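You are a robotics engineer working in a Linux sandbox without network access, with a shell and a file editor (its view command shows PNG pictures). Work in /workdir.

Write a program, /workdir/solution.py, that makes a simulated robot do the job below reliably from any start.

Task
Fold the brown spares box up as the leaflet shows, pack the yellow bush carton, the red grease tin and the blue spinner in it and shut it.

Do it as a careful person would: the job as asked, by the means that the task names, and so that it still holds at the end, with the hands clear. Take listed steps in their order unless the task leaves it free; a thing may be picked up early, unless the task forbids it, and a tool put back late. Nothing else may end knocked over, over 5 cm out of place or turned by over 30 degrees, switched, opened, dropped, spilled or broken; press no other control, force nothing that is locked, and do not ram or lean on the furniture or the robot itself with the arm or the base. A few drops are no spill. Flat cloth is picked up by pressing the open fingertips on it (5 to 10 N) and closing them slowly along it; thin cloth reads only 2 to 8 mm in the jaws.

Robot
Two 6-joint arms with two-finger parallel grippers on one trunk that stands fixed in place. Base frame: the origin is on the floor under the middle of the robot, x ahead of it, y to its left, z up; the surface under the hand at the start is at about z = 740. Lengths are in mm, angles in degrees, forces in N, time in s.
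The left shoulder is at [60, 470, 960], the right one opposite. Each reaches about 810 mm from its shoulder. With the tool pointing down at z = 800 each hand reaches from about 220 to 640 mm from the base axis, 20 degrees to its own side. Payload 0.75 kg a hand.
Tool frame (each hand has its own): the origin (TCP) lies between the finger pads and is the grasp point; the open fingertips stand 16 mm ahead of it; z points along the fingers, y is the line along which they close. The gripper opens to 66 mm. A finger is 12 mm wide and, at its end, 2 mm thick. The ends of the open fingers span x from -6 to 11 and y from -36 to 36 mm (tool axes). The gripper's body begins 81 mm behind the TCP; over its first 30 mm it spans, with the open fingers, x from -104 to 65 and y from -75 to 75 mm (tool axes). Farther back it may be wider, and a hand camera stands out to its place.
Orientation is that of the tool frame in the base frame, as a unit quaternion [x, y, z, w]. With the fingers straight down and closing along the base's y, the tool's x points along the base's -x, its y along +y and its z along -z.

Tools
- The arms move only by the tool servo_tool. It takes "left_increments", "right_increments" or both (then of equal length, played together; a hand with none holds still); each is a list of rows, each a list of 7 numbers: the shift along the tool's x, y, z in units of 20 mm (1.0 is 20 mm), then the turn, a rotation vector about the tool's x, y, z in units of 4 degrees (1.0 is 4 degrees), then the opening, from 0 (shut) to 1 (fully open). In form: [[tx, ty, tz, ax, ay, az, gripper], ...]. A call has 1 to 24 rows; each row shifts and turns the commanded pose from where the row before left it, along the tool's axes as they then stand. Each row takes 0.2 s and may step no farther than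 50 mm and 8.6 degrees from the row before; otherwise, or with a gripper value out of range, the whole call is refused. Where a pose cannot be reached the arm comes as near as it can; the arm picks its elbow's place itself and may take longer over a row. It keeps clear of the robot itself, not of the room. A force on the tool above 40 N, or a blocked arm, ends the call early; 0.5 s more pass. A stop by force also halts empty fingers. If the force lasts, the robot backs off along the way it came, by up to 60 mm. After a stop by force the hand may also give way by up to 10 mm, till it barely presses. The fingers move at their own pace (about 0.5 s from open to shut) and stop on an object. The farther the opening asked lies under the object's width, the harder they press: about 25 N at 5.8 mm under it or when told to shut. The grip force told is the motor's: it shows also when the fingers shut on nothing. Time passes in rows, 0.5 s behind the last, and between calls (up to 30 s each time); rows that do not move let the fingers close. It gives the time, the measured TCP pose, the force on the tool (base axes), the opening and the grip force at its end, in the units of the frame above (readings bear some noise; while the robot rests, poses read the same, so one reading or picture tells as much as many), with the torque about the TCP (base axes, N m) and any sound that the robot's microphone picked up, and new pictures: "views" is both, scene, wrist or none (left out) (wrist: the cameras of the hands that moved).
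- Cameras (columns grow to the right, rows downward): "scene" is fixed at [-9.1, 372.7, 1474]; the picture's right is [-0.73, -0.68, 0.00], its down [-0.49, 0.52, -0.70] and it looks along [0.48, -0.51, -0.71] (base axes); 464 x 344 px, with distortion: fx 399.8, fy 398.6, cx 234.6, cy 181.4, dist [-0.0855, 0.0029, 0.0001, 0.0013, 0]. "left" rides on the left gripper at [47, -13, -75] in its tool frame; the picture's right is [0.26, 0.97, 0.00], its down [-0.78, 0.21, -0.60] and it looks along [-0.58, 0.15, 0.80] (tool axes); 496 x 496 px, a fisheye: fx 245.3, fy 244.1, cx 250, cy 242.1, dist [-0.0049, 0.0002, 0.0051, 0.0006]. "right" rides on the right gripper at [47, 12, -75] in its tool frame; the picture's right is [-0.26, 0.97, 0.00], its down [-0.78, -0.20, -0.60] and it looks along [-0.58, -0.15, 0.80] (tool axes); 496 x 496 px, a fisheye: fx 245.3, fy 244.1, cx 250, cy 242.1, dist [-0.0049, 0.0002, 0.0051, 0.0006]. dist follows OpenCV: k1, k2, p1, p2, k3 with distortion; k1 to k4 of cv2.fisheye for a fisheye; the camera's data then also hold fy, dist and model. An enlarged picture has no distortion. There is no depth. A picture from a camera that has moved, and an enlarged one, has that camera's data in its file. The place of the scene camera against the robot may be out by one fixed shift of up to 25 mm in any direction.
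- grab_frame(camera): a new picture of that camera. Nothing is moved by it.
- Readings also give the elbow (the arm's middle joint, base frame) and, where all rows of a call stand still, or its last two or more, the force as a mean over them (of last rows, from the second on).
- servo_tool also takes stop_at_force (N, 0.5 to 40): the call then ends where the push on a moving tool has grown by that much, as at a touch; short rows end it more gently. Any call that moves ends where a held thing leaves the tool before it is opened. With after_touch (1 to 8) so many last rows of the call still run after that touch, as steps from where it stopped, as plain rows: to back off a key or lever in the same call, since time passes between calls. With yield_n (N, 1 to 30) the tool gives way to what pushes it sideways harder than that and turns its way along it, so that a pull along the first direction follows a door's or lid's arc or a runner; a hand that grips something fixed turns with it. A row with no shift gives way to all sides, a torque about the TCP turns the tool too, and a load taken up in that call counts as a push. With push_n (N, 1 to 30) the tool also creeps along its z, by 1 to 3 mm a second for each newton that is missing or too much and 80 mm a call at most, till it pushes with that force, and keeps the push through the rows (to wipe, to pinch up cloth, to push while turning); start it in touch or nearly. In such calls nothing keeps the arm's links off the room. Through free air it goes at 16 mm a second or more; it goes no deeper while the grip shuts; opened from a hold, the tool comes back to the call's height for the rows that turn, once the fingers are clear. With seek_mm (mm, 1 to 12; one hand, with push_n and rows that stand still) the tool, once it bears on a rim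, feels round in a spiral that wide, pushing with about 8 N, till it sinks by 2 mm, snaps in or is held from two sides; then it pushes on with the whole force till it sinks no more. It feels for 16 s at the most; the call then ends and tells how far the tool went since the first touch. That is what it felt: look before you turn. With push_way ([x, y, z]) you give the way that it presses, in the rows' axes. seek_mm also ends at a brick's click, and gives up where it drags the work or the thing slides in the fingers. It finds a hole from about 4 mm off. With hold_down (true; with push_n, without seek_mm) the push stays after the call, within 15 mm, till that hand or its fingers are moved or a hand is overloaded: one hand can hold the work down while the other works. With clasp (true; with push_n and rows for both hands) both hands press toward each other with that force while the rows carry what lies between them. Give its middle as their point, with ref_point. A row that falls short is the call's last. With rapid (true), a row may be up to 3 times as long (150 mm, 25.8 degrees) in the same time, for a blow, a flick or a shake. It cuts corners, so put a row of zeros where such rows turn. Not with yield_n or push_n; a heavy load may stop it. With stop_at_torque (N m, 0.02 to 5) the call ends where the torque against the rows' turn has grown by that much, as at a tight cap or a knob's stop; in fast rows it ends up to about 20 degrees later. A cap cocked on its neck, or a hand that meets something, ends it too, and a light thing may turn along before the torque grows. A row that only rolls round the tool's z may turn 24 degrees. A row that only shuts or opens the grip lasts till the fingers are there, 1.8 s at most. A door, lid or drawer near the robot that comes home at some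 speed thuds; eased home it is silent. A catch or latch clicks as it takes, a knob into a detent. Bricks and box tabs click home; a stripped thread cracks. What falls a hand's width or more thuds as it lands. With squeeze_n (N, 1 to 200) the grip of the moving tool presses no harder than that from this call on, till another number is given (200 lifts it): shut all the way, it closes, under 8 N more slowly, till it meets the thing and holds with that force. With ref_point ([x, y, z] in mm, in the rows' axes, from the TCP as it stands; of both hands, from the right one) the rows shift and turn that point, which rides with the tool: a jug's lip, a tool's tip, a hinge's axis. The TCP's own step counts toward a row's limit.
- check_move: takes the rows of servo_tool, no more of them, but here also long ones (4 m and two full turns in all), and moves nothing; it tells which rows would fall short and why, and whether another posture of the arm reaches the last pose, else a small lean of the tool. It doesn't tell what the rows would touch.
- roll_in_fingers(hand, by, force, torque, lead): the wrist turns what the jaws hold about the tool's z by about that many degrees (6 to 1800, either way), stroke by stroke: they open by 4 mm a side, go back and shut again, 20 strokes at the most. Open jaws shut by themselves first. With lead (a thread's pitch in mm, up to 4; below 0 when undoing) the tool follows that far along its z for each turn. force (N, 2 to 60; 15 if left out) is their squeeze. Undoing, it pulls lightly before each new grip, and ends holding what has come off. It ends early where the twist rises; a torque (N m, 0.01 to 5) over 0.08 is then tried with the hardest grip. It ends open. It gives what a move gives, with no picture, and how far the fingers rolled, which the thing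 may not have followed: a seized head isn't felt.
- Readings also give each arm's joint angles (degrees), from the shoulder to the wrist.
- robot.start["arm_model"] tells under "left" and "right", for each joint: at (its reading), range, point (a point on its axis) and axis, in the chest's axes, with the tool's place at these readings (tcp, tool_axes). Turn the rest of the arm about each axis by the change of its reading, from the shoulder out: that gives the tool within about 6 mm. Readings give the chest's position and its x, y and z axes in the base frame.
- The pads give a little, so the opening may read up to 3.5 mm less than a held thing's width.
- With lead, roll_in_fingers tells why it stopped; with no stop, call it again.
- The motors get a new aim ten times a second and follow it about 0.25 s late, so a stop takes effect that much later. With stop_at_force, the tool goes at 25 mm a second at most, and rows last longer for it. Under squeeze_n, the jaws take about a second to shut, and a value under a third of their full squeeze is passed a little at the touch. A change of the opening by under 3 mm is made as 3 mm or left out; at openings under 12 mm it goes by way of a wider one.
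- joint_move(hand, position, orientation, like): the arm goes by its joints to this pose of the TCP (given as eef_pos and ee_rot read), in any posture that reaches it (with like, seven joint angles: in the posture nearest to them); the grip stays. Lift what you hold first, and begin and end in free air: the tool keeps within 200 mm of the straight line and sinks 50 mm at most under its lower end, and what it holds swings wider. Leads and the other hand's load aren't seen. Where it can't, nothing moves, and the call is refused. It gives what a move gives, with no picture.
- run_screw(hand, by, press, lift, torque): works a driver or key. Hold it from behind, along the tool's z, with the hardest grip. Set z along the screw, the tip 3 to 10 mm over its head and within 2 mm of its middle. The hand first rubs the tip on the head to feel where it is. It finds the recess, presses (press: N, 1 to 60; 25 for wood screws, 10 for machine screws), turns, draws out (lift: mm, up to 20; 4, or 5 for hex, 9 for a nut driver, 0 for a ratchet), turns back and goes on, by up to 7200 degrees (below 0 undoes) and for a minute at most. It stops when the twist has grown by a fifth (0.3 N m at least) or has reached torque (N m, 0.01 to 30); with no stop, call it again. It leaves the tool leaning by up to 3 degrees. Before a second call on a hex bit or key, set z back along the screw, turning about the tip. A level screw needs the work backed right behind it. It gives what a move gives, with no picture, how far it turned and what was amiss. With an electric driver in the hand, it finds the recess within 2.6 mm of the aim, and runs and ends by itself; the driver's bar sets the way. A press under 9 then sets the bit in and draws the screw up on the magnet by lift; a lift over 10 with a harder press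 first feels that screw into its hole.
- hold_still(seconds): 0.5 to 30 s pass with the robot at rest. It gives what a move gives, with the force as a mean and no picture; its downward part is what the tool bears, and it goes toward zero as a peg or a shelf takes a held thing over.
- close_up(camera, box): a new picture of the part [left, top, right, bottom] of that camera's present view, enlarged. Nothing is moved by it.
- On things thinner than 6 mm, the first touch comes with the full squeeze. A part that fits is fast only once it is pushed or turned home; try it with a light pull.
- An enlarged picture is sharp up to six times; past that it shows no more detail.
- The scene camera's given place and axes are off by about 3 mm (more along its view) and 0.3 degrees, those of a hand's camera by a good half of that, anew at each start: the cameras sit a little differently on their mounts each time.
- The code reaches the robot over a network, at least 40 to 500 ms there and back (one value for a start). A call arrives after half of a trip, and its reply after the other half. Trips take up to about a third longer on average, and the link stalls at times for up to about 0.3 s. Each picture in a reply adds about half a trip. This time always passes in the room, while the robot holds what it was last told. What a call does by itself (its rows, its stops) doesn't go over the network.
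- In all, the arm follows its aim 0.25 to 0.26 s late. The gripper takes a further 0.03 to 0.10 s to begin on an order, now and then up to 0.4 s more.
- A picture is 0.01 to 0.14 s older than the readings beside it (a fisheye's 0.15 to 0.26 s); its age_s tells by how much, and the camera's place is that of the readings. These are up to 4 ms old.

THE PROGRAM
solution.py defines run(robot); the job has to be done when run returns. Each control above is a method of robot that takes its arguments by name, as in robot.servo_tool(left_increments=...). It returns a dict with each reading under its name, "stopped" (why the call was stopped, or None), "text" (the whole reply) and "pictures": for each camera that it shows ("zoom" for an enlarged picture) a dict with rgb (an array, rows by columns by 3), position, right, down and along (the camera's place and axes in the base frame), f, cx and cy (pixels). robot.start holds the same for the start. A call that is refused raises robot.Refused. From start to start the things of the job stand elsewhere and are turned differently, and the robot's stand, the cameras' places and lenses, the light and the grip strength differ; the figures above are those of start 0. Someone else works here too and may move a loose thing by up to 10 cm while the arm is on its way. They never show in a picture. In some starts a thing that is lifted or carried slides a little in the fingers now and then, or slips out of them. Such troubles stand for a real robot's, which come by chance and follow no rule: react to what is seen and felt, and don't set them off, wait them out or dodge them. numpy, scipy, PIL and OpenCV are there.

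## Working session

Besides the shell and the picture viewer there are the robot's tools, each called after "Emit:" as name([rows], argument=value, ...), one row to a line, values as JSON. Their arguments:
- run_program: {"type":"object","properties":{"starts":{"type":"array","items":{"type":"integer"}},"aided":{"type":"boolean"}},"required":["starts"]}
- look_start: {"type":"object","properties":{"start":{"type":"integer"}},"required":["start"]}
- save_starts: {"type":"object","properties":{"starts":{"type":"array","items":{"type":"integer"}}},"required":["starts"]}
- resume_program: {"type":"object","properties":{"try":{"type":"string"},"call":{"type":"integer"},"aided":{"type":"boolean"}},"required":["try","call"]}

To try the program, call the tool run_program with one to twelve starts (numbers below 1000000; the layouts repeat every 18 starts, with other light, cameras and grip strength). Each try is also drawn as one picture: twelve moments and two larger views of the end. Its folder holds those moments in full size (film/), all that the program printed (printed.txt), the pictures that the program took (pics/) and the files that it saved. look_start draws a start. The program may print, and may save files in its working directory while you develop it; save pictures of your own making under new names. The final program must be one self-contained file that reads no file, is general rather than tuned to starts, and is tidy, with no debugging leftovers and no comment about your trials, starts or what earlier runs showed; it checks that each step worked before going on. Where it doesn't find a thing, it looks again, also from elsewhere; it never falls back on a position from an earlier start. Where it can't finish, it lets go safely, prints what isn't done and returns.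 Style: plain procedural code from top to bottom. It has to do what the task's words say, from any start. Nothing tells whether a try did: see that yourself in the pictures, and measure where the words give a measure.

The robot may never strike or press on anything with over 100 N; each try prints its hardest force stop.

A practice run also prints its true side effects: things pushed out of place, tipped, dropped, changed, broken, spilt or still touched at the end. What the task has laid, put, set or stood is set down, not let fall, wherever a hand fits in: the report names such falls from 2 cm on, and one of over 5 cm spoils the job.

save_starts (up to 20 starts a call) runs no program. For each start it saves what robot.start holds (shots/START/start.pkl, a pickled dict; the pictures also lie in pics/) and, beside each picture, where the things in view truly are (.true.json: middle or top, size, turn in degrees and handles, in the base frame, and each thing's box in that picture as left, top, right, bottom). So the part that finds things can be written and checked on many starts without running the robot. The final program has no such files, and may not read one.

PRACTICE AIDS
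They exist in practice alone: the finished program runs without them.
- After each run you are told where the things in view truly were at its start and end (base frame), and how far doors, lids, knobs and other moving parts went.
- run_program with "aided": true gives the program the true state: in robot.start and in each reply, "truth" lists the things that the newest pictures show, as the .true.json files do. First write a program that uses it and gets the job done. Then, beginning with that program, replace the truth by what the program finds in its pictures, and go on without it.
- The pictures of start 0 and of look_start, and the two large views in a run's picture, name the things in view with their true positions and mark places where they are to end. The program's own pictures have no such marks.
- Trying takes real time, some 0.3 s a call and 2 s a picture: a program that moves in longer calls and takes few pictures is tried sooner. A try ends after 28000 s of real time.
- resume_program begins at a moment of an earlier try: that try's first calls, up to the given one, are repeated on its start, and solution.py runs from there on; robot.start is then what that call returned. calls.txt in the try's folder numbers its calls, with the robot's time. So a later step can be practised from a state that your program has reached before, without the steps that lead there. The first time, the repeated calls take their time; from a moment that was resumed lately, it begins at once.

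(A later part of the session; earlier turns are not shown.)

View /workdir/v.png

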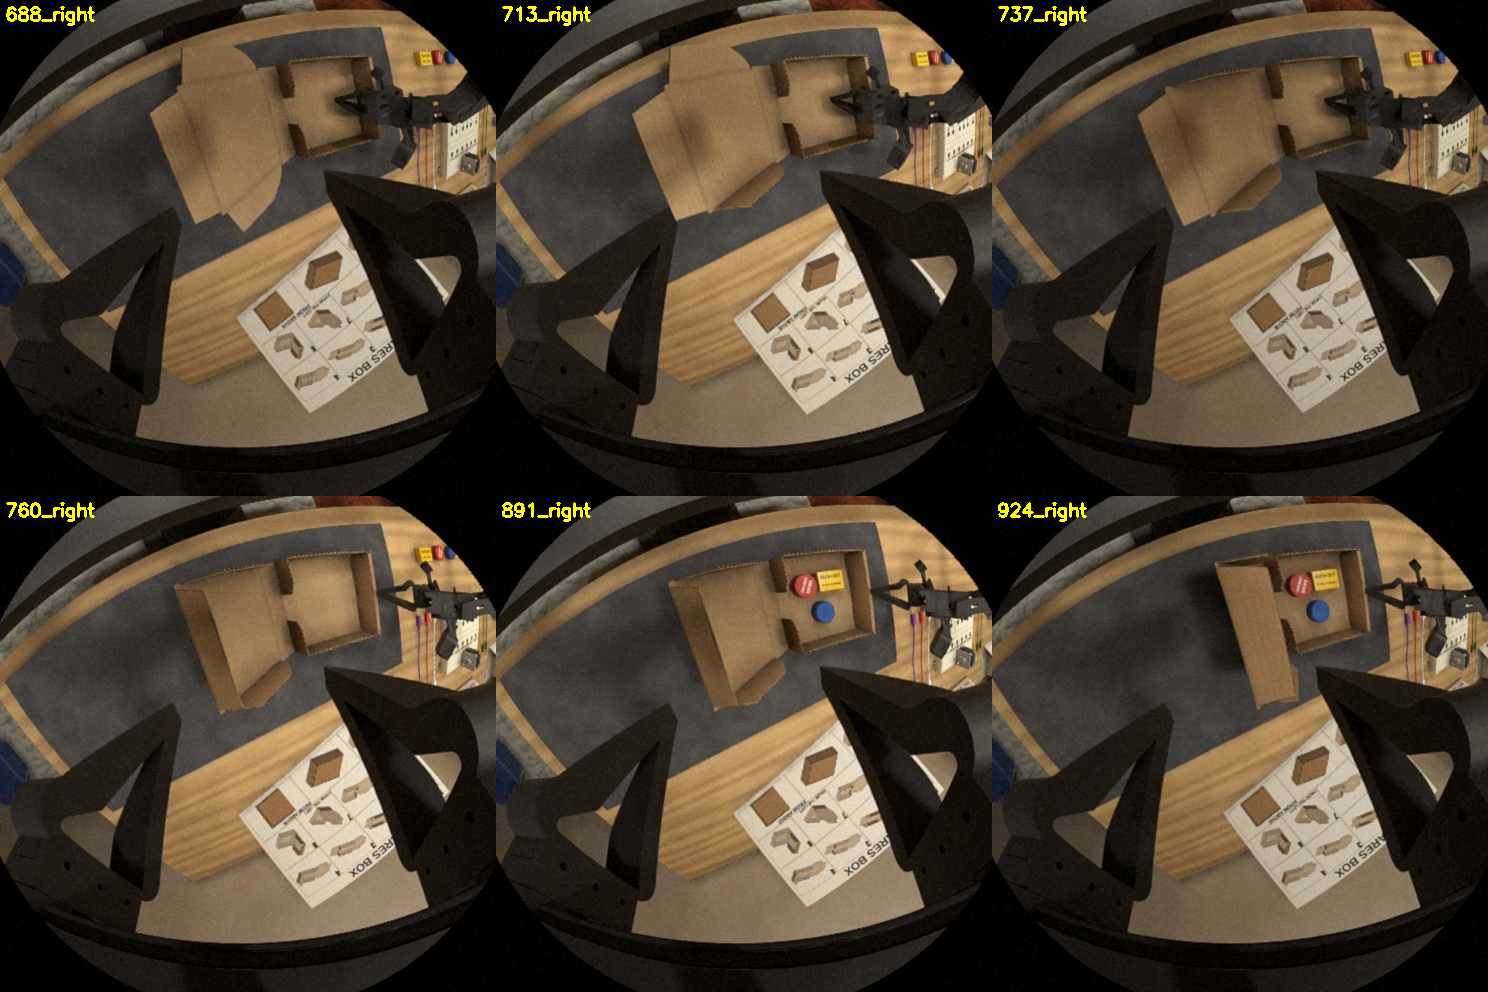

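```bash
cd /workdir; sed -n '686,716p;886,926p' runs/101_start205/calls.txt | cut -c1-150; cat runs/101_start205/pics/713_right.json; cat src/b_vision.py
```

```text
686 1167.6 s joint_move
687 1170.5 s servo_tool
688 1171.7 s servo_tool
689 1173.1 s servo_tool
690 1176.1 s servo_tool
691 1181.5 s servo_tool
692 1184.2 s servo_tool
693 1192.8 s hold_still
694 1195.2 s servo_tool
695 1196.4 s servo_tool
696 1197.6 s servo_tool
697 1200.2 s servo_tool
698 1201.3 s hold_still
699 1201.4 s grab_frame
700 1203.0 s servo_tool
701 1204.4 s servo_tool
702 1205.2 s joint_move
703 1206.8 s servo_tool
704 1208.5 s servo_tool
705 1209.6 s hold_still
706 1209.7 s grab_frame
707 1210.6 s joint_move
708 1211.6 s servo_tool
709 1212.7 s hold_still
710 1212.8 s grab_frame
711 1215.7 s servo_tool
712 1221.2 s servo_tool
713 1222.2 s servo_tool
714 1223.3 s hold_still
715 1223.4 s grab_frame
716 1224.7 s servo_tool
886 1461.0 s servo_tool
887 1462.2 s servo_tool
888 1463.4 s servo_tool
889 1465.0 s servo_tool
890 1466.1 s hold_still
891 1466.2 s grab_frame
892 1467.5 s joint_move
893 1469.9 s servo_tool
894 1471.9 s servo_tool
895 1473.3 s servo_tool
896 1476.0 s servo_tool
897 1477.4 s servo_tool
898 1478.6 s servo_tool
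899 1479.8 s servo_tool
900 1480.8 s servo_tool
901 1482.4 s servo_tool
902 1484.4 s servo_tool
903 1486.7 s servo_tool
904 1487.7 s servo_tool
905 1489.3 s servo_tool
906 1490.9 s servo_tool
907 1493.9 s servo_tool
908 1496.3 s servo_tool
909 1497.4 s hold_still
910 1497.5 s grab_frame
911 1498.8 s joint_move
912 1500.5 s servo_tool
913 1501.5 s servo_tool
914 1502.7 s servo_tool
915 1503.7 s servo_tool
916 1504.9 s servo_tool
917 1506.1 s servo_tool
918 1507.3 s servo_tool
919 1508.9 s servo_tool
920 1510.0 s hold_still
921 1510.1 s grab_frame
922 1511.4 s joint_move
923 1513.8 s servo_tool
924 1515.6 s servo_tool
925 1517.0 s servo_tool
926 1519.7 s servo_tool
{"position": [296.9, -265.1, 1132.8], "right": [0.3462, 0.8803, 0.3243], "down": [0.7157, -0.4713, 0.5153], "along": [0.6065, 0.0538, -0.7932], "f": 245.3, "cx": 250.0, "cy": 242.1, "fy": 244.1, "dist": [-0.0049, 0.0002, 0.0051, 0.0006], "model": "fisheye", "age_s": 0.227}# ---------------------------------------------------------------- the blank

HALF = 1.5
FLUTE = 7.65
FLOOR = BOARD_TOP + HALF
BOARD_SIZE = vec(350, 780, 0)
SIDE_OUTLINE = [(81.5, -83.5), (132.3, -83.5), (132.3, 83.5), (81.5, 83.5)]
EAR_OUTLINE = [(85, 83.5), (130.8, 83.5), (130.8, 123), (120.8, 143), (85, 143)]
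WING_OUTLINE = [(77.5, -294.5), (120, -278), (120, -192), (112, -175), (103, -161), (95, -151.5), (86, -146),
                (77.5, -144.5)]
# the middle lines of the floor's slots and of the cuts beside the ears, on the far half
SLIT_LINES = [[(27, 79.9), (63, 79.9)], [(83.9, 92), (83.9, 137)], [(83.25, -88), (83.25, -137)]]


def mirrored(outline, x=-1, y=1):
    return [(x * u, y * v) for u, v in outline][::x * y]


def symmetric(half):
    return half + mirrored(half)


# name: (parent, a point on the crease, the crease's axis, outline), all as they lie in the flat blank
PANELS = {
    'floor': (None, None, None, symmetric([(81.5, -86.5), (81.5, 86.5)])),
    'near side': ('floor', -81.5 * X, Y, mirrored(SIDE_OUTLINE)),
    'far side': ('floor', 81.5 * X, -Y, SIDE_OUTLINE),
    'near front ear': ('near side', 83.5 * Y, X, mirrored(EAR_OUTLINE)),
    'far front ear': ('far side', 83.5 * Y, X, EAR_OUTLINE),
    'near back ear': ('near side', -83.5 * Y, -X, mirrored(EAR_OUTLINE, -1, -1)),
    'far back ear': ('far side', -83.5 * Y, -X, mirrored(EAR_OUTLINE, 1, -1)),
    'front wall': ('floor', 86.5 * Y, X, symmetric([(81.5, 86.5), (83, 93), (83, 137.8)])),
    'wall top': ('front wall', 137.8 * Y, X, symmetric([(79, 137.8), (79, 144.6)])),
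    'inner wall': ('wall top', 144.6 * Y, X,
                   symmetric([(79, 144.6), (76, 193.8), (62, 193.8), (60, 196.8), (30, 196.8), (28, 193.8)])),
    'back wall': ('floor', -86.5 * Y, -X, symmetric([(81.5, -138), (81.5, -86.5)])),
    'lid': ('back wall', -138 * Y, -X, symmetric([(77.5, -301), (77.5, -138)])),
    'near wing': ('lid', -77.5 * X, Y, mirrored(WING_OUTLINE)),
    'far wing': ('lid', 77.5 * X, -Y, WING_OUTLINE),
    'tuck flap': ('lid', -301 * Y, -X, symmetric([(61, -343), (72, -301)])),
}
SIDE = {-1: 'near', 1: 'far'}
EDGE, FLUTES, SLIT = range(3)


def rim_points():
    """Points round every panel and along the slits: panel, place, direction, kind, and whether they are corners."""
    lines = [(index, pair, EDGE) for index, (_, _, _, loop) in enumerate(PANELS.values())
             for pair in zip(loop, loop[1:] + loop[:1])]
    lines += [(0, mirrored(line, side), SLIT) for line in SLIT_LINES for side in SIDE]
    points = [(index, vec(*start, 0) + vec(*np.subtract(end, start), 0) * share, unit(vec(*np.subtract(end, start), 0)),
               FLUTES if abs(start[0]) > 130 and start[0] == end[0] else kind, share == 0)
              for index, (start, end), kind in lines
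              for share in np.linspace(0, 1, int(length(np.subtract(end, start)) / 4) + 1, endpoint=False)]
    return map(np.array, zip(*points))


RIM_PANEL, RIM, RIM_DIRECTION, RIM_KIND, RIM_CORNER = rim_points()


def panel_frames(angles):
    """For each panel, the motion that takes it from the flat blank to where these crease angles put it."""
    frames = {'floor': ROOM}
    for name, (parent, point, axis, _) in list(PANELS.items())[1:]:
        turn = rotation(axis * float(angles[name]))
        frames[name] = compose(frames[parent], (point - turn @ point, turn))
    return frames


def folded(points, panels, angles):
    origins, axes = map(np.array, zip(*panel_frames(angles).values()))
    return origins[panels] + np.einsum('nij,nj->ni', axes[panels], points)


def angles_with(changes):
    return {**BOX['angles'], **changes}


# ---------------------------------------------------------------- pictures

def project(view, eye, points):
    """Pixels of points, for a pose of the hand given in the same frame as they are."""
    position, axes = compose(eye, view['mount'])
    local = (points - position) @ axes
    radius = np.hypot(local[..., 0], local[..., 1]) + 1e-9
    angle = np.arctan2(radius, local[..., 2])
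    square = np.minimum(angle, 1.3) ** 2
    scale = angle * np.polyval([*view['dist'][::-1], 1], square) / radius
    return local[..., :2] * scale[..., None] * [view['f'], view['fy']] + [view['cx'], view['cy']]


def sample(image, pixels):
    grid = np.float32(pixels).reshape(len(pixels), -1, 2)
    return cv2.remap(image, grid[..., 0], grid[..., 1], cv2.INTER_LINEAR).reshape(pixels.shape[:-1] + image.shape[2:])


def block(xs, ys, zs):
    return np.array(np.meshgrid(*[np.linspace(*span, 4) for span in (xs, ys, zs)])).reshape(3, -1).T


def arm_parts(hand, whole):
    """Convex pieces that hold the fingers, or the whole hand and forearm, as points in the base frame."""
    position, axes = as_true(hand, reading(hand))
    half = gap(hand) / 2
    parts = [np.array([(x, side * (half + y), 16 - back) for back, low, high, thick in
                       ((-1, -5, 12, 3), (40, -21, 18, 20), (62, -31, 23, 27), (90, -31, 27, 30))
                       for x in np.linspace(low, high, 4) for y in (back * 0.06 - 1, thick)]) for side in (-1, 1)]
    if whole:
        parts += [block((-40, 40), (-82, 82), (-135, -60)), block((-118, 75), (-42, 42), (-160, -62)),
                  block((-50, 50), (-50, 50), (-245, -125))]
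    parts = [position + part @ axes.T for part in parts]
    if whole:
        points, _ = joint_axes(hand, (position, axes))
        parts += [np.concatenate([point + block(*[(-45, 45)] * 3) for point in pair])
                  for pair in zip(np.linspace(points[3], points[2], 4), np.linspace(points[3], points[2], 4)[1:])]
    return parts


def eye_pose(read, joints, errors):
    """The pose of the hand that agrees with what its camera sees."""
    return compose(true_pose(read, *joints, errors), (errors[9:12], rotation(errors[12:15])))


def picture(hand):
    """A picture of the hand's camera, with the hand's pose and the pixels that no arm covers."""
    wait(0.5)
    shot = call('grab_frame', camera=hand)['pictures'][hand]
    read = reading(hand)
    view = {key: shot[key] for key in ('f', 'fy', 'cx', 'cy', 'dist', 'rgb')}
    view.update(hand=hand, read=read, eye=eye_pose(read, joint_axes(hand, read), ARM[hand]['errors']),
                mount=within(read, (vec(*shot['position']),
                                    np.column_stack([shot[key] for key in ('right', 'down', 'along')]))))
    rows, columns = view['rgb'].shape[:2]
    clear = np.zeros((rows, columns), np.uint8)
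    cv2.circle(clear, (int(view['cx']), int(view['cy'])), 258, 1, -1)
    clear[int(rows * 0.85):] = 0
    for each in HANDS:
        for part in arm_parts(each, each != hand):
            pixels = project(view, view['eye'], part)
            pixels = pixels[np.linalg.norm(pixels - [view['cx'], view['cy']], axis=1) < 1.9 * view['f']]
            if len(pixels) > 2:
                cv2.fillConvexPoly(clear, cv2.convexHull(pixels.astype(np.int32)), 0)
    view['clear'] = cv2.erode(clear, np.ones((5, 5), np.uint8), borderValue=0).astype(np.float32)
    return with_tones(view)


def with_tones(view):
    """Adds the pixels' warmth and lightness to a picture, and which of them have the board behind them.

    Till the board's extent is known, plain red serves for warmth, as it does not fall off toward the white leaflet.
    """
    rgb = cv2.GaussianBlur(np.float32(view['rgb'] / ARM[view['hand']].get('white', 1)), (0, 0), 0.6)
    warmth, board = rgb[..., 0], np.ones_like(view['clear'])
    if BOX['board'] is not None:
        warmth = rgb[..., 0] - rgb[..., 2]
        board = cv2.fillPoly(0 * board, [np.int32(project(view, view['eye'], BOX['board']))], 1)
    return {**view, 'tones': np.dstack([warmth, rgb.mean(2)]), 'board': board}


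def from_above(view, eye, image, middle, half_size, scale):
    """An image laid out on the level plane through middle, and the place of its first pixel."""
    corner = middle - vec(*half_size, 0)
    ys, xs = np.mgrid[:int(2 * half_size[1] / scale), :int(2 * half_size[0] / scale)] * scale
    return sample(image, project(view, eye, corner + np.dstack([xs, ys, 0 * xs]))), corner


def cardness(view):
    """About 1 where the picture has the colour of card, -1 where it has not, 0 where an arm hides it."""
    rgb = cv2.GaussianBlur(view['rgb'].astype(np.float32), (0, 0), 1)
    warmth = (rgb[..., 0] - rgb[..., 2]) / (rgb[..., 0] + rgb[..., 2] + 20)
    middle, span = ARM[view['hand']].get('warmth', (0.11, 0.1))
    return np.float32(np.clip((warmth - middle) / span, -1, 1) * view['clear'])


# ---------------------------------------------------------------- seeing the box

def silhouette(to_pixels, angles, shape):
    mask = np.zeros(shape, np.uint8)
    for layer in (-HALF, 0, HALF):
        pixels = np.round(to_pixels(folded(RIM + layer * Z, RIM_PANEL, angles)) * 16).astype(np.int32)
        for panel in range(len(PANELS)):
            cv2.fillPoly(mask, [pixels[(RIM_PANEL == panel) & (RIM_KIND != SLIT)]], 1, shift=4)
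    return mask.astype(np.float32)


def outline(view, eye, angles):
    """The rim points that a picture can show: open slits, the walls' fluted tops, and edges against the board.

    Gives their panels, their places in the blank, their kinds, their pixels, and the directions across
    and along the rim in the picture.
    """
    middle = folded(RIM, RIM_PANEL, angles)
    direction, normal = (folded(RIM + step, RIM_PANEL, angles) - middle for step in (RIM_DIRECTION, Z))
    face, rays = np.cross(direction, normal), middle - compose(eye, view['mount'])[0]
    rays /= np.linalg.norm(rays, axis=1, keepdims=True)
    aside = np.cross(direction, rays)
    aside *= np.copysign(1 / np.linalg.norm(aside, axis=1), (aside * face).sum(1))[:, None]
    lengthwise = project(view, eye, middle + direction) - project(view, eye, middle)
    stretch = np.linalg.norm(lengthwise, axis=1)
    covered = (RIM[:, 1] > 83.5) & (angles['wall top'] > 45) | (RIM[:, 1] < -83.5) & (angles['lid'] > 45)
    kinds = np.where((RIM_KIND == FLUTES) & (covered | (-(face * rays).sum(1) * stretch < 0.78)), EDGE, RIM_KIND)
    layer = HALF * np.choose(kinds, [np.sign((aside * normal).sum(1)), -0.5, 1])[:, None]
    edge = middle + layer * normal
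    pixels = project(view, eye, edge)
    outward = lengthwise[:, ::-1] * [1, -1]
    outward *= np.copysign(1 / stretch, ((project(view, eye, edge + aside) - pixels) * outward).sum(1))[:, None]
    bare = view['board'] * (1 - silhouette(lambda points: project(view, eye, points), angles, view['clear'].shape))
    stands_out = (sample(bare, pixels + 2 * outward) > 0.5) & (sample(bare, pixels + 3.5 * outward) > 0.5)
    side, ear = (np.where(RIM[:, 0] < 0, angles['near ' + name], angles['far ' + name])
                 for name in ('side', 'front ear'))
    gaping = np.where(abs(RIM[:, 0]) > 80, side < 5, ear < 30) & (stretch * rays[:, 2] < -0.4)
    keep = ~RIM_CORNER & (stretch > 0.25) & (sample(view['clear'], pixels) > 0.99)
    keep &= np.choose(kinds, [stands_out, True, gaping])
    return (part[keep] for part in (RIM_PANEL, RIM + layer * Z, kinds, pixels, outward, lengthwise))


def edge_offsets(view, kinds, pixels, outward, lengthwise, reach):
    """How far along each normal the card's colour ends, the flutes lie or the slit is, and whether it shows."""
    steps = np.arange(-reach - 4.5, reach + 4.6, 0.5)
    lines = pixels[:, None] + outward[:, None] * steps[:, None]
    strips = np.array([sample(view['tones'], lines + lengthwise[:, None] * way)
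                       for way in np.linspace(-FLUTE, FLUTE, 9)])
    warmth, light, clear = strips[2:-2, ..., 0].max(0), strips[..., 1], sample(view['clear'], lines)
    brightness = light.mean((0, 2))[:, None]
    fall = (warmth[:, 6:-10] - warmth[:, 10:-6]) / (5 + 0.07 * warmth.max(1, keepdims=True))
    ripple = cv2.GaussianBlur(abs(light[2:] - light[:-2]).mean(0) - abs(light[4:] - light[:-4]).mean(0), (0, 1), 3)
    smooth = cv2.GaussianBlur(light[3:-3].mean(0), (0, 1), 3)
    dip = np.minimum(smooth[:, :-16], smooth[:, 16:]) - smooth[:, 8:-8]
    strength = np.choose(kinds[:, None],
                         [fall, ripple[:, 8:-8] / (0.2 + 0.015 * brightness), dip / (0.07 * brightness + 1)])
    strength *= clear[:, 6:-10] * clear[:, 10:-6] > 0.99
    steps = steps[8:-8]
    best = np.argmax((strength * np.exp(-0.5 * (steps / reach) ** 2))[:, 1:-1], axis=1) + 1
    before, peak, after = (strength[np.arange(len(pixels)), best + shift] for shift in (-1, 0, 1))
    between = np.clip(0.5 * (after - before) / np.maximum(2 * peak - before - after, 1e-3), -1, 1)
    return steps[best] + 0.5 * between, peak > 1


def fit_box(view, frame, angles, box_spread, hand_spread, angle_spread, reaches):
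    """Moves the box, the hand and some creases, each within its spread, till the outline lies on the picture's edges.

    Gives the box's frame and angles, the hand's pose in that frame and its variance, and for each panel
    the counts of outline points that are in view and that found their edge.
    """
    eye = within(frame, view['eye'])
    spread = np.r_[np.repeat(box_spread, [2, 1]), np.repeat(hand_spread, 3), 0.3, list(angle_spread.values())]
    change = np.zeros(len(spread))

    def state(values):
        return (within(flat_pose(*values[:3]), shifted(eye, values[3:9])),
                {**angles, **{name: angles[name] + value for name, value in zip(angle_spread, values[10:])}})

    def misses(values):
        pose, bent = state(values)
        shown = project(view, pose, folded(points, panels, bent))
        return ((shown - edges) * outward).sum(1) + values[9] * (kinds == EDGE)

    for reach in reaches:
        panels, points, kinds, pixels, outward, lengthwise = outline(view, *state(change))
        if len(points) < 20:
            return {'frame': frame, 'angles': angles, 'count': np.ones(len(PANELS)), 'found': np.zeros(len(PANELS))}
        offsets, found = edge_offsets(view, kinds, pixels, outward, lengthwise, reach)
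        edges = pixels + outward * offsets[:, None]
        miss = misses(change)
        slopes = np.stack([(misses(change + 0.01 * step) - miss) / 0.01 for step in np.eye(len(change))], axis=1)
        step = np.zeros(len(change))
        for _ in range(5):
            weights = 0.3 * found / (1 + ((miss + slopes @ step) / max(reach / 3, 1.2)) ** 2) ** 2
            variance = np.linalg.inv((slopes.T * weights) @ slopes + np.diag(spread ** -2.0))
            step = -variance @ ((slopes.T * weights) @ miss + change / spread ** 2)
        change += step
    return {'frame': compose(frame, flat_pose(*change[:3])), 'angles': state(change)[1], 'eye': state(change)[0],
            'variance': variance[3:9, 3:9], 'count': np.bincount(panels, minlength=len(PANELS)),
            'found': np.bincount(panels, found & (abs(misses(change)) < 1.5), len(PANELS))}


def share_found(fit):
    return fit['found'].sum() / max(fit['count'].sum(), 50)


def merit(fit):
    return 1.5 * fit['found'].sum() - fit['count'].sum()


def colour_maps(view, eye, middle, half_size, scale):
    """Where card, where anything else and where dark board shows on a level plane, and the place of the first pixel."""
    colour = cardness(view)
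    light = cv2.GaussianBlur(view['tones'][..., 1], (0, 0), 1)
    dark = np.clip(4 - 4 * light / np.median(light[colour > 0.5].tolist() + [150]), 0, 1)
    maps, corner = from_above(view, eye, np.float32(np.maximum(np.dstack([colour, -colour, -colour * dark]), 0)),
                              middle, half_size, scale)
    return cv2.split(maps), corner


def best_match(maps, templates):
    """How well and at which pixel the maps together match their templates best."""
    return cv2.minMaxLoc(sum(cv2.matchTemplate(*pair, cv2.TM_CCORR) for pair in zip(maps, templates)))[1::2]


def search_board(view):
    """The outline of the dark work board under the blank."""
    scale, half_size = 3, vec(240, 450)
    (card, _, board), corner = colour_maps(view, view['eye'], vec(*BOX['frame'][0][:2], BOARD_TOP), half_size + 200,
                                           scale)
    blank = silhouette(lambda points: (BOX['frame'][0] + points @ BOX['frame'][1].T - corner)[:, :2] / scale,
                       BOX['angles'], card.shape)
    corners = BOARD_SIZE / 2 * [(1, 1, 0), (-1, 1, 0), (-1, -1, 0), (1, -1, 0), (1, 1, 0)]
    best = (-np.inf,)
    for yaw in np.arange(-5, 5.1, 0.5):
        inside = np.zeros((2 * half_size[::-1] / scale).astype(int), np.float32)
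        cv2.fillPoly(inside, [np.int32(((corners @ rot(Z, yaw).T)[:, :2] + half_size) / scale * 16)], 1, shift=4)
        ring = cv2.dilate(inside, np.ones((11, 11), np.uint8)) - inside
        score, place = best_match((card * (1 - blank), board, blank), (ring - inside, -ring, inside))
        best = max(best, (score, *(corner[:2] + half_size + scale * vec(*place)), yaw))
    corners = (corners - vec(4, 10, 0) * np.sign(corners)) @ rot(Z, best[3]).T + vec(*best[1:3], BOARD_TOP)
    return np.concatenate([np.linspace(*pair, 40) for pair in zip(corners, corners[1:])])


def search_box(view, frame, angles, distance, turn):
    """The box frame, within that distance and turn of the given one, with card in its outline and board round it."""
    scale, half_size = 2.5, vec(260, 420)
    eye = within(frame, view['eye'])
    camera = compose(eye, view['mount'])[0]
    maps, corner = colour_maps(view, eye, -HALF * Z, half_size + distance, scale)
    shape = (2 * half_size[::-1] / scale).astype(int)
    best = (-np.inf,)
    for yaw in np.arange(-turn, turn + 1, 2.5):
        def to_pixels(points):
            rays = points @ rot(Z, yaw).T - camera
            return ((camera + rays * (camera[2] + HALF) / np.maximum(-rays[:, 2:], 40))[:, :2] + half_size) / scale
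        inside = silhouette(to_pixels, angles, shape)
        ring = cv2.dilate(inside, np.ones((13, 13), np.uint8)) - inside
        core = cv2.erode(inside, np.ones((13, 13), np.uint8))
        score, place = best_match(maps, (0.5 * (inside - core - ring), -inside, ring))
        best = max(best, (score, *(corner[:2] + half_size + scale * vec(*place)), yaw))
    return compose(frame, flat_pose(*best[1:]))
```

View /workdir/v1.png

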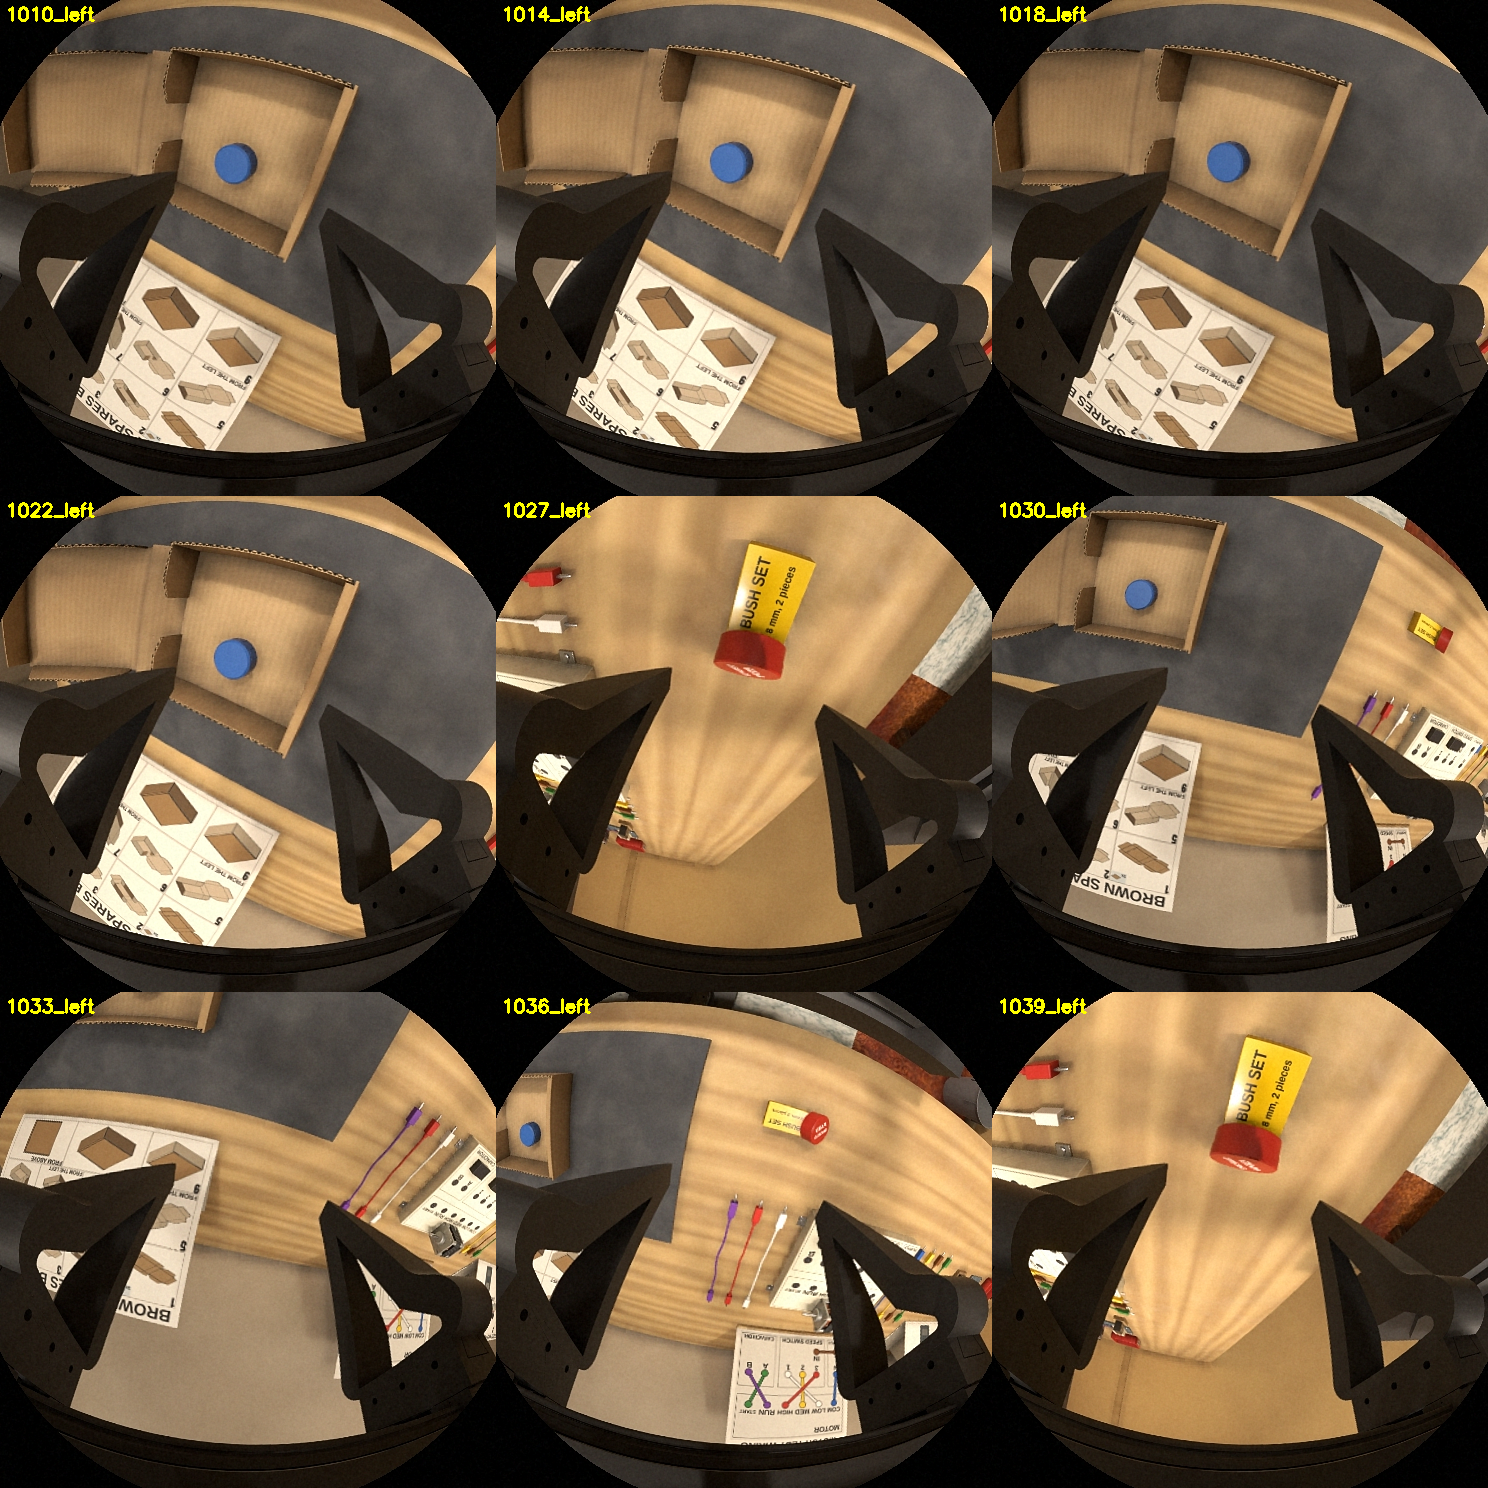

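```bash
cd /workdir; cat src/a_motion.py | sed -n 1,437p
```

```text
"""Folds the brown spares box from its flat blank, packs the carton, the tin and the spinner, and shuts it.

Lengths are in mm, angles in degrees, forces in N. A pose is a pair (position, axes). The box frame has its
origin in the middle of the box's floor, x toward the far side, y toward the front wall and z up. Hands are
steered by the point between their fingertips, and in the box frame unless another frame is given.
"""
import re
from contextlib import suppress

import cv2
import numpy as np
from scipy.optimize import least_squares
from scipy.spatial.transform import Rotation

X, Y, Z = np.eye(3)
ROOM = (np.zeros(3), np.eye(3))
HANDS = ('left', 'right')
TABLE_TOP = 740.0
BOARD_TOP = 748.0

LINK = {}
ARM = {}
BOX = {}


class Trouble(Exception):
    """A step did not go as it should."""


def need(condition, complaint):
    if not condition:
        raise Trouble(complaint)


# ---------------------------------------------------------------- geometry

def sin(angle):
    return np.sin(np.radians(angle))


def cos(angle):
    return np.cos(np.radians(angle))


def vec(*parts):
    return np.array(parts, float)


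def length(vector):
    return np.linalg.norm(vector)


def unit(vector):
    return vector / length(vector)


def rotation(vector):
    return cv2.Rodrigues(np.radians(vector))[0]


def rot(axis, angle):
    return rotation(unit(axis) * angle)


def angle_about(axis, start, end):
    return np.degrees(np.arctan2(np.cross(start, end) @ axis, start @ end))


def heading(axes):
    return np.degrees(np.arctan2(axes[1, 0], axes[0, 0]))


def down(lean=0, spin=0):
    """Tool axes with the fingers down, spun about the upright and then leaned about x."""
    return rot(X, lean) @ rot(Z, spin) @ np.diag([-1.0, 1.0, -1.0])


def compose(frame, pose):
    return frame[0] + frame[1] @ pose[0], frame[1] @ pose[1]


def within(frame, pose):
    return frame[1].T @ (pose[0] - frame[0]), frame[1].T @ pose[1]


def flat_pose(x, y, yaw, z=0.0):
    return vec(x, y, z), rot(Z, yaw)


def difference(pose, other):
    """The shift and the rotation vector that lead from other to pose."""
    return np.r_[pose[0] - other[0], Rotation.from_matrix(pose[1] @ other[1].T).as_rotvec(degrees=True)]


def shifted(pose, change):
    return pose[0] + change[:3], rotation(change[3:]) @ pose[1]


# ---------------------------------------------------------------- the arms

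SHOULDER = {'left': vec(60, 470, 960), 'right': vec(60, -470, 960)}
UPPER_ARM, FOREARM, WRIST = 306.0, 300.0, 200.0
TIP = vec(3.5, 0, 16)
OPEN = 66.0
HAND_CORNERS = np.array([(x, y, -97) for x in (-33, 27) for y in (-75, 75)] + [(62, 0, -86), (-115, 0, -100)], float)
# the front and the top of the robot's own platform, with a margin
PLATFORM = (192, 868)
STIFFNESS = vec(75, 280, 215, 78, 37, 10.4)
# What is learnt of each arm from its pictures, with the spread to expect: the zeros of the six joints,
# the place of the shoulder, and the shift and turn of the camera on its mount.
ERROR_SPREAD = np.repeat([2.0, 1.5, 1.5, 0.2], [6, 3, 3, 3])


def upper_joints(hand, wrist):
    """The elbow's place and axis and the forearm's direction for a place of the wrist."""
    reach = wrist - SHOULDER[hand]
    axis = unit(np.cross(Z, reach))
    span = min(length(reach), UPPER_ARM + FOREARM - 1)
    rise = np.degrees(np.arccos((UPPER_ARM ** 2 + span ** 2 - FOREARM ** 2) / (2 * UPPER_ARM * span)))
    elbow = SHOULDER[hand] + UPPER_ARM * rot(axis, -rise) @ unit(reach)
    return elbow, axis, unit(wrist - elbow)


def joint_axes(hand, pose):
    """A point on each joint's axis, and the axes, for a pose of the TCP."""
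    fingers = pose[1][:, 2]
    wrist = pose[0] - WRIST * fingers
    elbow, axis, forearm = upper_joints(hand, wrist)
    return (np.array([SHOULDER[hand], SHOULDER[hand], elbow, wrist, wrist, wrist]),
            np.array([Z, axis, axis, forearm, unit(np.cross(forearm, fingers)), fingers]))


def tcp_of(pose):
    return pose[0] - pose[1] @ TIP, pose[1]


def posture(hand, pose):
    """The wrist's distance from the shoulder and its three angles, for a pose of the tip."""
    points, (_, _, elbow_axis, forearm, pitch_axis, fingers) = joint_axes(hand, tcp_of(pose))
    return vec(length(points[3] - points[0]), angle_about(forearm, elbow_axis, pitch_axis),
               angle_about(pitch_axis, forearm, fingers), angle_about(fingers, pitch_axis, pose[1][:, 1]))


def strain(hand, pose):
    """How far a pose of the tip lies outside the arm's easy range; 0 inside it."""
    span, twist, pitch, roll = posture(hand, pose)
    corners = pose[0] + HAND_CORNERS @ pose[1].T
    return np.maximum([245 - span, span - 565, abs(twist) - 160, pitch - 118, 15 - pitch, abs(roll) - 165,
                       BOARD_TOP + 15 - corners[:, 2].min(), (PLATFORM - corners[:, ::2]).min(1).max()], 0).sum()


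def jacobian(position, points, axes):
    return np.vstack([np.radians(np.cross(axes, position - points)).T, axes.T])


def in_joints(matrix, change):
    weights = vec(1, 1, 1, 4, 4, 4)
    matrix = matrix * weights[:, None]
    return np.linalg.solve(matrix.T @ matrix + 0.05 * np.eye(6), matrix.T @ (change * weights))


def weight_on_joints(position, points, axes):
    """The torque of the arm's own weight about each joint, in rough units."""
    middles = np.array([points[0] + points[2], points[2] + points[3], points[3] + position]) / 2
    masses = vec(1, 1, 1.2)
    return vec(*[masses[first:] @ (np.cross(middles[first:] - point, Z) @ axis) / 1000
                 for first, point, axis in zip((0, 0, 1, 2, 2, 2), points, axes)])


def play_and_sag(position, points, axes):
    """How far each joint trails its command from friction, and how far it sags under the arm's weight."""
    _, shoulder, elbow = weight_on_joints(position, points, axes)[:3]
    return (vec(0.12, 0.16 + 0.67 * abs(shoulder), 0.2 + 0.52 * abs(elbow), 0.18, 0.22, 0.19),
            vec(0, 1.08 * shoulder - 0.13, 0.58 * elbow, 0, 0, 0))


def lead_for_load(pose, points, axes, load):
    """How far each joint's command must lead for the tip to exert this force and torque (N mm)."""
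    tip = pose[0] + pose[1] @ TIP
    return np.degrees((np.cross(axes, tip - points) @ load[:3] + axes @ load[3:]) / 1000 / STIFFNESS)


def true_pose(read, points, axes, errors):
    position, frame = read
    for point, axis, angle in zip(points[::-1], axes[::-1], errors[5::-1]):
        turn = rotation(axis * angle)
        position, frame = point + turn @ (position - point), turn @ frame
    return position + errors[6:9], frame


def as_true(hand, read):
    return true_pose(read, *joint_axes(hand, read), ARM[hand]['errors'])


def as_read(hand, pose):
    read = pose
    for _ in range(3):
        found = as_true(hand, read)
        read = read[0] + pose[0] - found[0], pose[1] @ found[1].T @ read[1]
    return read


# ---------------------------------------------------------------- moving

def call(control, **arguments):
    reply = getattr(LINK['robot'], control)(**arguments)
    if 'left_eef_pos' in reply:
        LINK['reply'] = reply
    LINK['clicks'] += reply['text'].count('click')
    return reply


def reading(hand):
    reply = LINK['reply']
    return vec(*reply[hand + '_eef_pos']), Rotation.from_quat(reply[hand + '_ee_rot']).as_matrix()


def gap(hand):
    return LINK['reply'][hand + '_finger_gap']


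def felt(hand):
    return length(LINK['reply'][hand + '_ft_force'])


def tip(hand, frame=None):
    return within(frame or BOX['frame'], compose(as_true(hand, reading(hand)), (TIP, np.eye(3))))


def wait(seconds):
    call('hold_still', seconds=seconds)


def play(commands, **options):
    """Sends commands (position, axes, opening), one a row. Gives why and where it was stopped, or None."""
    for first in range(0, len(next(iter(commands.values()))), 24):
        rows = {hand + '_increments': [] for hand in commands}
        for hand, path in commands.items():
            arm = ARM[hand]
            for position, axes, arm['opening'] in path[first:first + 24]:
                change = difference((position, axes), arm['command'])
                change /= max(1, length(change[:3]) / 49, length(change[3:]) / 8.5)
                local = change.reshape(2, 3) @ arm['command'][1] / [[20], [4]]
                share_open = float(np.clip(arm['opening'] / OPEN, 0, 1))
                rows[hand + '_increments'].append([*local.ravel().tolist(), share_open])
                arm['command'] = shifted(arm['command'], change)
        reply = call('servo_tool', **rows, **options)
        if reply['stopped']:
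            for hand in HANDS:
                pose = reading(hand)
                joints = joint_axes(hand, pose)
                sag = jacobian(pose[0], *joints) @ play_and_sag(pose[0], *joints)[1]
                ARM[hand].update(command=shifted(pose, 0.9 * sag), anchored=False)
            row = re.search(r'stopped in row (\d+)', reply['text'])
            return reply['text'], first + (int(row[1]) - 1 if row else 0)
        need('out of reach' not in reply['text'], 'a pose was out of reach')
    return None


def anchor(hand):
    """Sets the command outright: rows only add to it, and it is not known exactly at first or after a stop."""
    if not ARM[hand]['anchored']:
        position, axes = ARM[hand]['command']
        with suppress(LINK['robot'].Refused):
            call('joint_move', hand=hand, position=position.tolist(),
                 orientation=Rotation.from_matrix(axes).as_quat().tolist(),
                 like=list(LINK['reply'][hand + '_joint angles']))
            ARM[hand]['anchored'] = True


def commands_for(hand, path):
    """The commands that carry the tip along a path of (position, axes, opening, load) despite the soft joints."""
    arm = ARM[hand]
    last = reading(hand)
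    joints = joint_axes(hand, last)
    slack, sag = play_and_sag(last[0], *joints)
    lead = in_joints(jacobian(last[0], *joints), difference(arm['command'], last))
    lead = np.clip(lead - lead_for_load(last, *joints, arm['load']) - sag, -slack - 0.7, slack + 0.7)
    commands = []
    for position, axes, opening, load in path:
        pose = as_read(hand, tcp_of((position, axes)))
        joints = joint_axes(hand, pose)
        matrix = jacobian(pose[0], *joints)
        motion = in_joints(matrix, difference(pose, last))
        slack, sag = play_and_sag(pose[0], *joints)
        slack *= np.interp(-load[2], [6, 12], [1, 0])
        lead = np.where(motion > 0, np.maximum(lead, np.minimum(lead + 8 * motion, slack)),
                        np.minimum(lead, np.maximum(lead + 8 * motion, -slack)))
        lead += (np.clip(lead, -slack, slack) - lead) * (np.minimum(abs(motion), 1) if load[2] > -6 else 1)
        commands.append((*shifted(pose, matrix @ (lead + sag + lead_for_load(pose, *joints, load))), opening))
        last = pose
    arm['load'] = path[-1][3]
    return commands


def filled_in(waypoint, last, frame):
    """A waypoint in the base frame, with what it leaves out taken from the last one."""
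    position, axes, opening, load = (*waypoint, None, None, None, None)[:4]
    return (last[0] if position is None else frame[0] + frame[1] @ position,
            last[1] if axes is None else frame[1] @ axes,
            last[2] if opening is None else opening,
            last[3] if load is None else (np.r_[load, 0, 0, 0][:6].reshape(2, 3) @ frame[1].T).ravel())


def present(hand):
    return (*tip(hand, ROOM), ARM[hand]['opening'], ARM[hand]['load'])


def move(waypoints, frame=None, step=30, turn=6.5, rest=1, **options):
    """Leads each hand's tip through its waypoints (position, axes, opening, load to exert)."""
    last = {hand: present(hand) for hand in waypoints}
    paths = {hand: [] for hand in waypoints}
    for stage in zip(*waypoints.values()):
        goals = {hand: filled_in(point, last[hand], frame or BOX['frame']) for hand, point in zip(waypoints, stage)}
        changes = {hand: difference(goals[hand], last[hand]) for hand in goals}
        count = int(np.ceil(max(max(length(c[:3]) / step, length(c[3:]) / turn, 1) for c in changes.values())))
        for hand, (_, _, opening, load) in last.items():
            paths[hand] += [(*shifted(last[hand], changes[hand] * share), opening + (goals[hand][2] - opening) * share,
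                             load + (goals[hand][3] - load) * share) for share in np.arange(1, count + 1) / count]
        last = goals
    for _ in range(6):
        commands = {hand: commands_for(hand, path) for hand, path in paths.items()}
        stop = play({hand: rows + rows[-1:] * rest for hand, rows in commands.items()}, **options)
        if stop is None:
            return
        need('left the tool' in stop[0], 'a hand met something in its way')
        need(not any(ARM[hand]['carries'] for hand in paths), 'a thing slipped out of the fingers')
        paths = {hand: path[min(stop[1], len(path) - 1):] for hand, path in paths.items()}
        for hand in HANDS:
            if hand not in paths and ARM[hand]['load'].any():
                paths[hand] = [present(hand)] * len(next(iter(paths.values())))
    raise Trouble('a move was stopped again and again')


def along(hand, waypoints, **options):
    move({hand: waypoints}, **options)


def to(hand, position=None, axes=None, opening=None, load=None, **options):
    move({hand: [(position, axes, opening, load)]}, **options)


def settle(hand, position, axes, tolerance=0.8, repeats=3, frame=None, step=30):
    """Goes to a pose, and again while the tip rests off it."""
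    for _ in range(repeats + 1):
        to(hand, position, axes, frame=frame, step=step)
        error = difference(tip(hand, frame), (position, axes))
        if length(error[:3]) < tolerance and length(error[3:]) < tolerance / 2:
            return


def travel(hand, position, axes, opening=None, frame=None):
    """Takes the tip straight through free air while the three wrist joints turn evenly."""
    anchor(hand)
    start, goal = tip(hand, ROOM), compose(frame or BOX['frame'], (position, axes))
    first, last = posture(hand, start)[1:], posture(hand, goal)[1:]
    count = int(max(length(goal[0] - start[0]) / 38, length(difference(goal, start)[3:]) / 6.5,
                    abs(last - first).max() / 7)) + 1
    path, axes = [], start[1]
    for share in np.arange(1, count) / count:
        position = start[0] + (goal[0] - start[0]) * share
        twist, pitch, roll = first + (last - first) * share
        for _ in range(6):
            _, elbow_axis, forearm = upper_joints(hand, position - axes @ (TIP + WRIST * Z))
            pitch_axis = rot(forearm, twist) @ elbow_axis
            fingers = rot(pitch_axis, pitch) @ forearm
            closing = rot(fingers, roll) @ pitch_axis
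            wanted = np.column_stack([np.cross(closing, fingers), closing, fingers])
            axes = rotation(0.6 * difference((position, wanted), (position, axes))[3:]) @ axes
        path.append((position, axes, opening))
    along(hand, path + [(*goal, opening)], frame=ROOM, step=45, turn=8)


def grip(hand, opening, squeeze=200, rows=4):
    """Moves only the fingers."""
    if play({hand: [(*ARM[hand]['command'], opening)] * rows}, squeeze_n=squeeze):
        move({each: [()] for each in HANDS if each == hand or ARM[each]['load'].any()})


def force_at(offset, force):
    return np.r_[force, np.cross(offset, force)]


def touch_down(hand, spot, axes, force):
    """Presses the shut fingers on a spot. Gives the spot as the tip should read it, and how much higher it does."""
    spot = spot + 5 * abs(axes[2, 0]) * Z
    travel(hand, vec(*spot[:2], max(spot[2] + 40, 85)), axes, 0)
    to(hand, spot + 25 * Z, axes)
    settle(hand, spot + 6 * Z, axes, 1.5, step=10)
    to(hand, spot, axes, load=-5 * Z, step=3)
    to(hand, load=-force * Z, rest=2)
    return spot, tip(hand)[0][2] - spot[2]


def press(hand, spot, axes, force=26):
    """Keeps the box pressed down at a spot."""
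    need(abs(touch_down(hand, spot, axes, force)[1]) < 6, 'the fingers did not come down on the box')


def lift_off(hand):
    """Takes the fingers off what they press on."""
    if ARM[hand]['load'].any():
        to(hand, load=0 * Z)
        position, axes = tip(hand)
        to(hand, position - 25 * axes[:, 2] + 55 * Z)


def hand_axes(turn, lean):
    """Tool axes that close level, across the heading turn, and lean about the line of closing."""
    return rot(Z, turn) @ rot(Y, lean) @ down()


def shove(start, push):
    """Skims the right hand's shut fingers over the board. Tells whether they got all the way."""
    def trouble(axes):
        return sum(strain('right', compose(BOX['frame'], (position, axes))) for position in (start, start + push))

    leans = [vec(x, y, 0) for x in range(-42, 43, 6) for y in range(-42, 43, 6) if np.hypot(x, y) < 45]
    upright = hand_axes(angle_about(Z, X, push) + 180, 0)
    axes = rotation(min(leans, key=lambda lean: length(lean) + 3 * trouble(rotation(lean) @ upright))) @ upright
    if trouble(axes) > 25:
        return False
    start, excess = touch_down('right', start, axes, 7)
    start[2] += excess * (abs(excess) < 4) + 1
    to('right', start + 6 * Z - 4 * unit(push), axes, load=0 * Z)
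    lift = 0
    for way in np.linspace(0, length(push), int(length(push) / 10) + 2):
        to('right', start + unit(push) * way + lift * Z, axes, step=5)
        offset = tip('right')[0] - start
        lag = way - offset @ unit(push)
        if lag > 12:
            break
        lift += 1 if lag > 4 else -0.6 * offset[2]
    position = tip('right')[0] - 6 * unit(push)
    along('right', [(position + 4 * Z, axes), (position + 70 * Z,)])
    return lag <= 12
```

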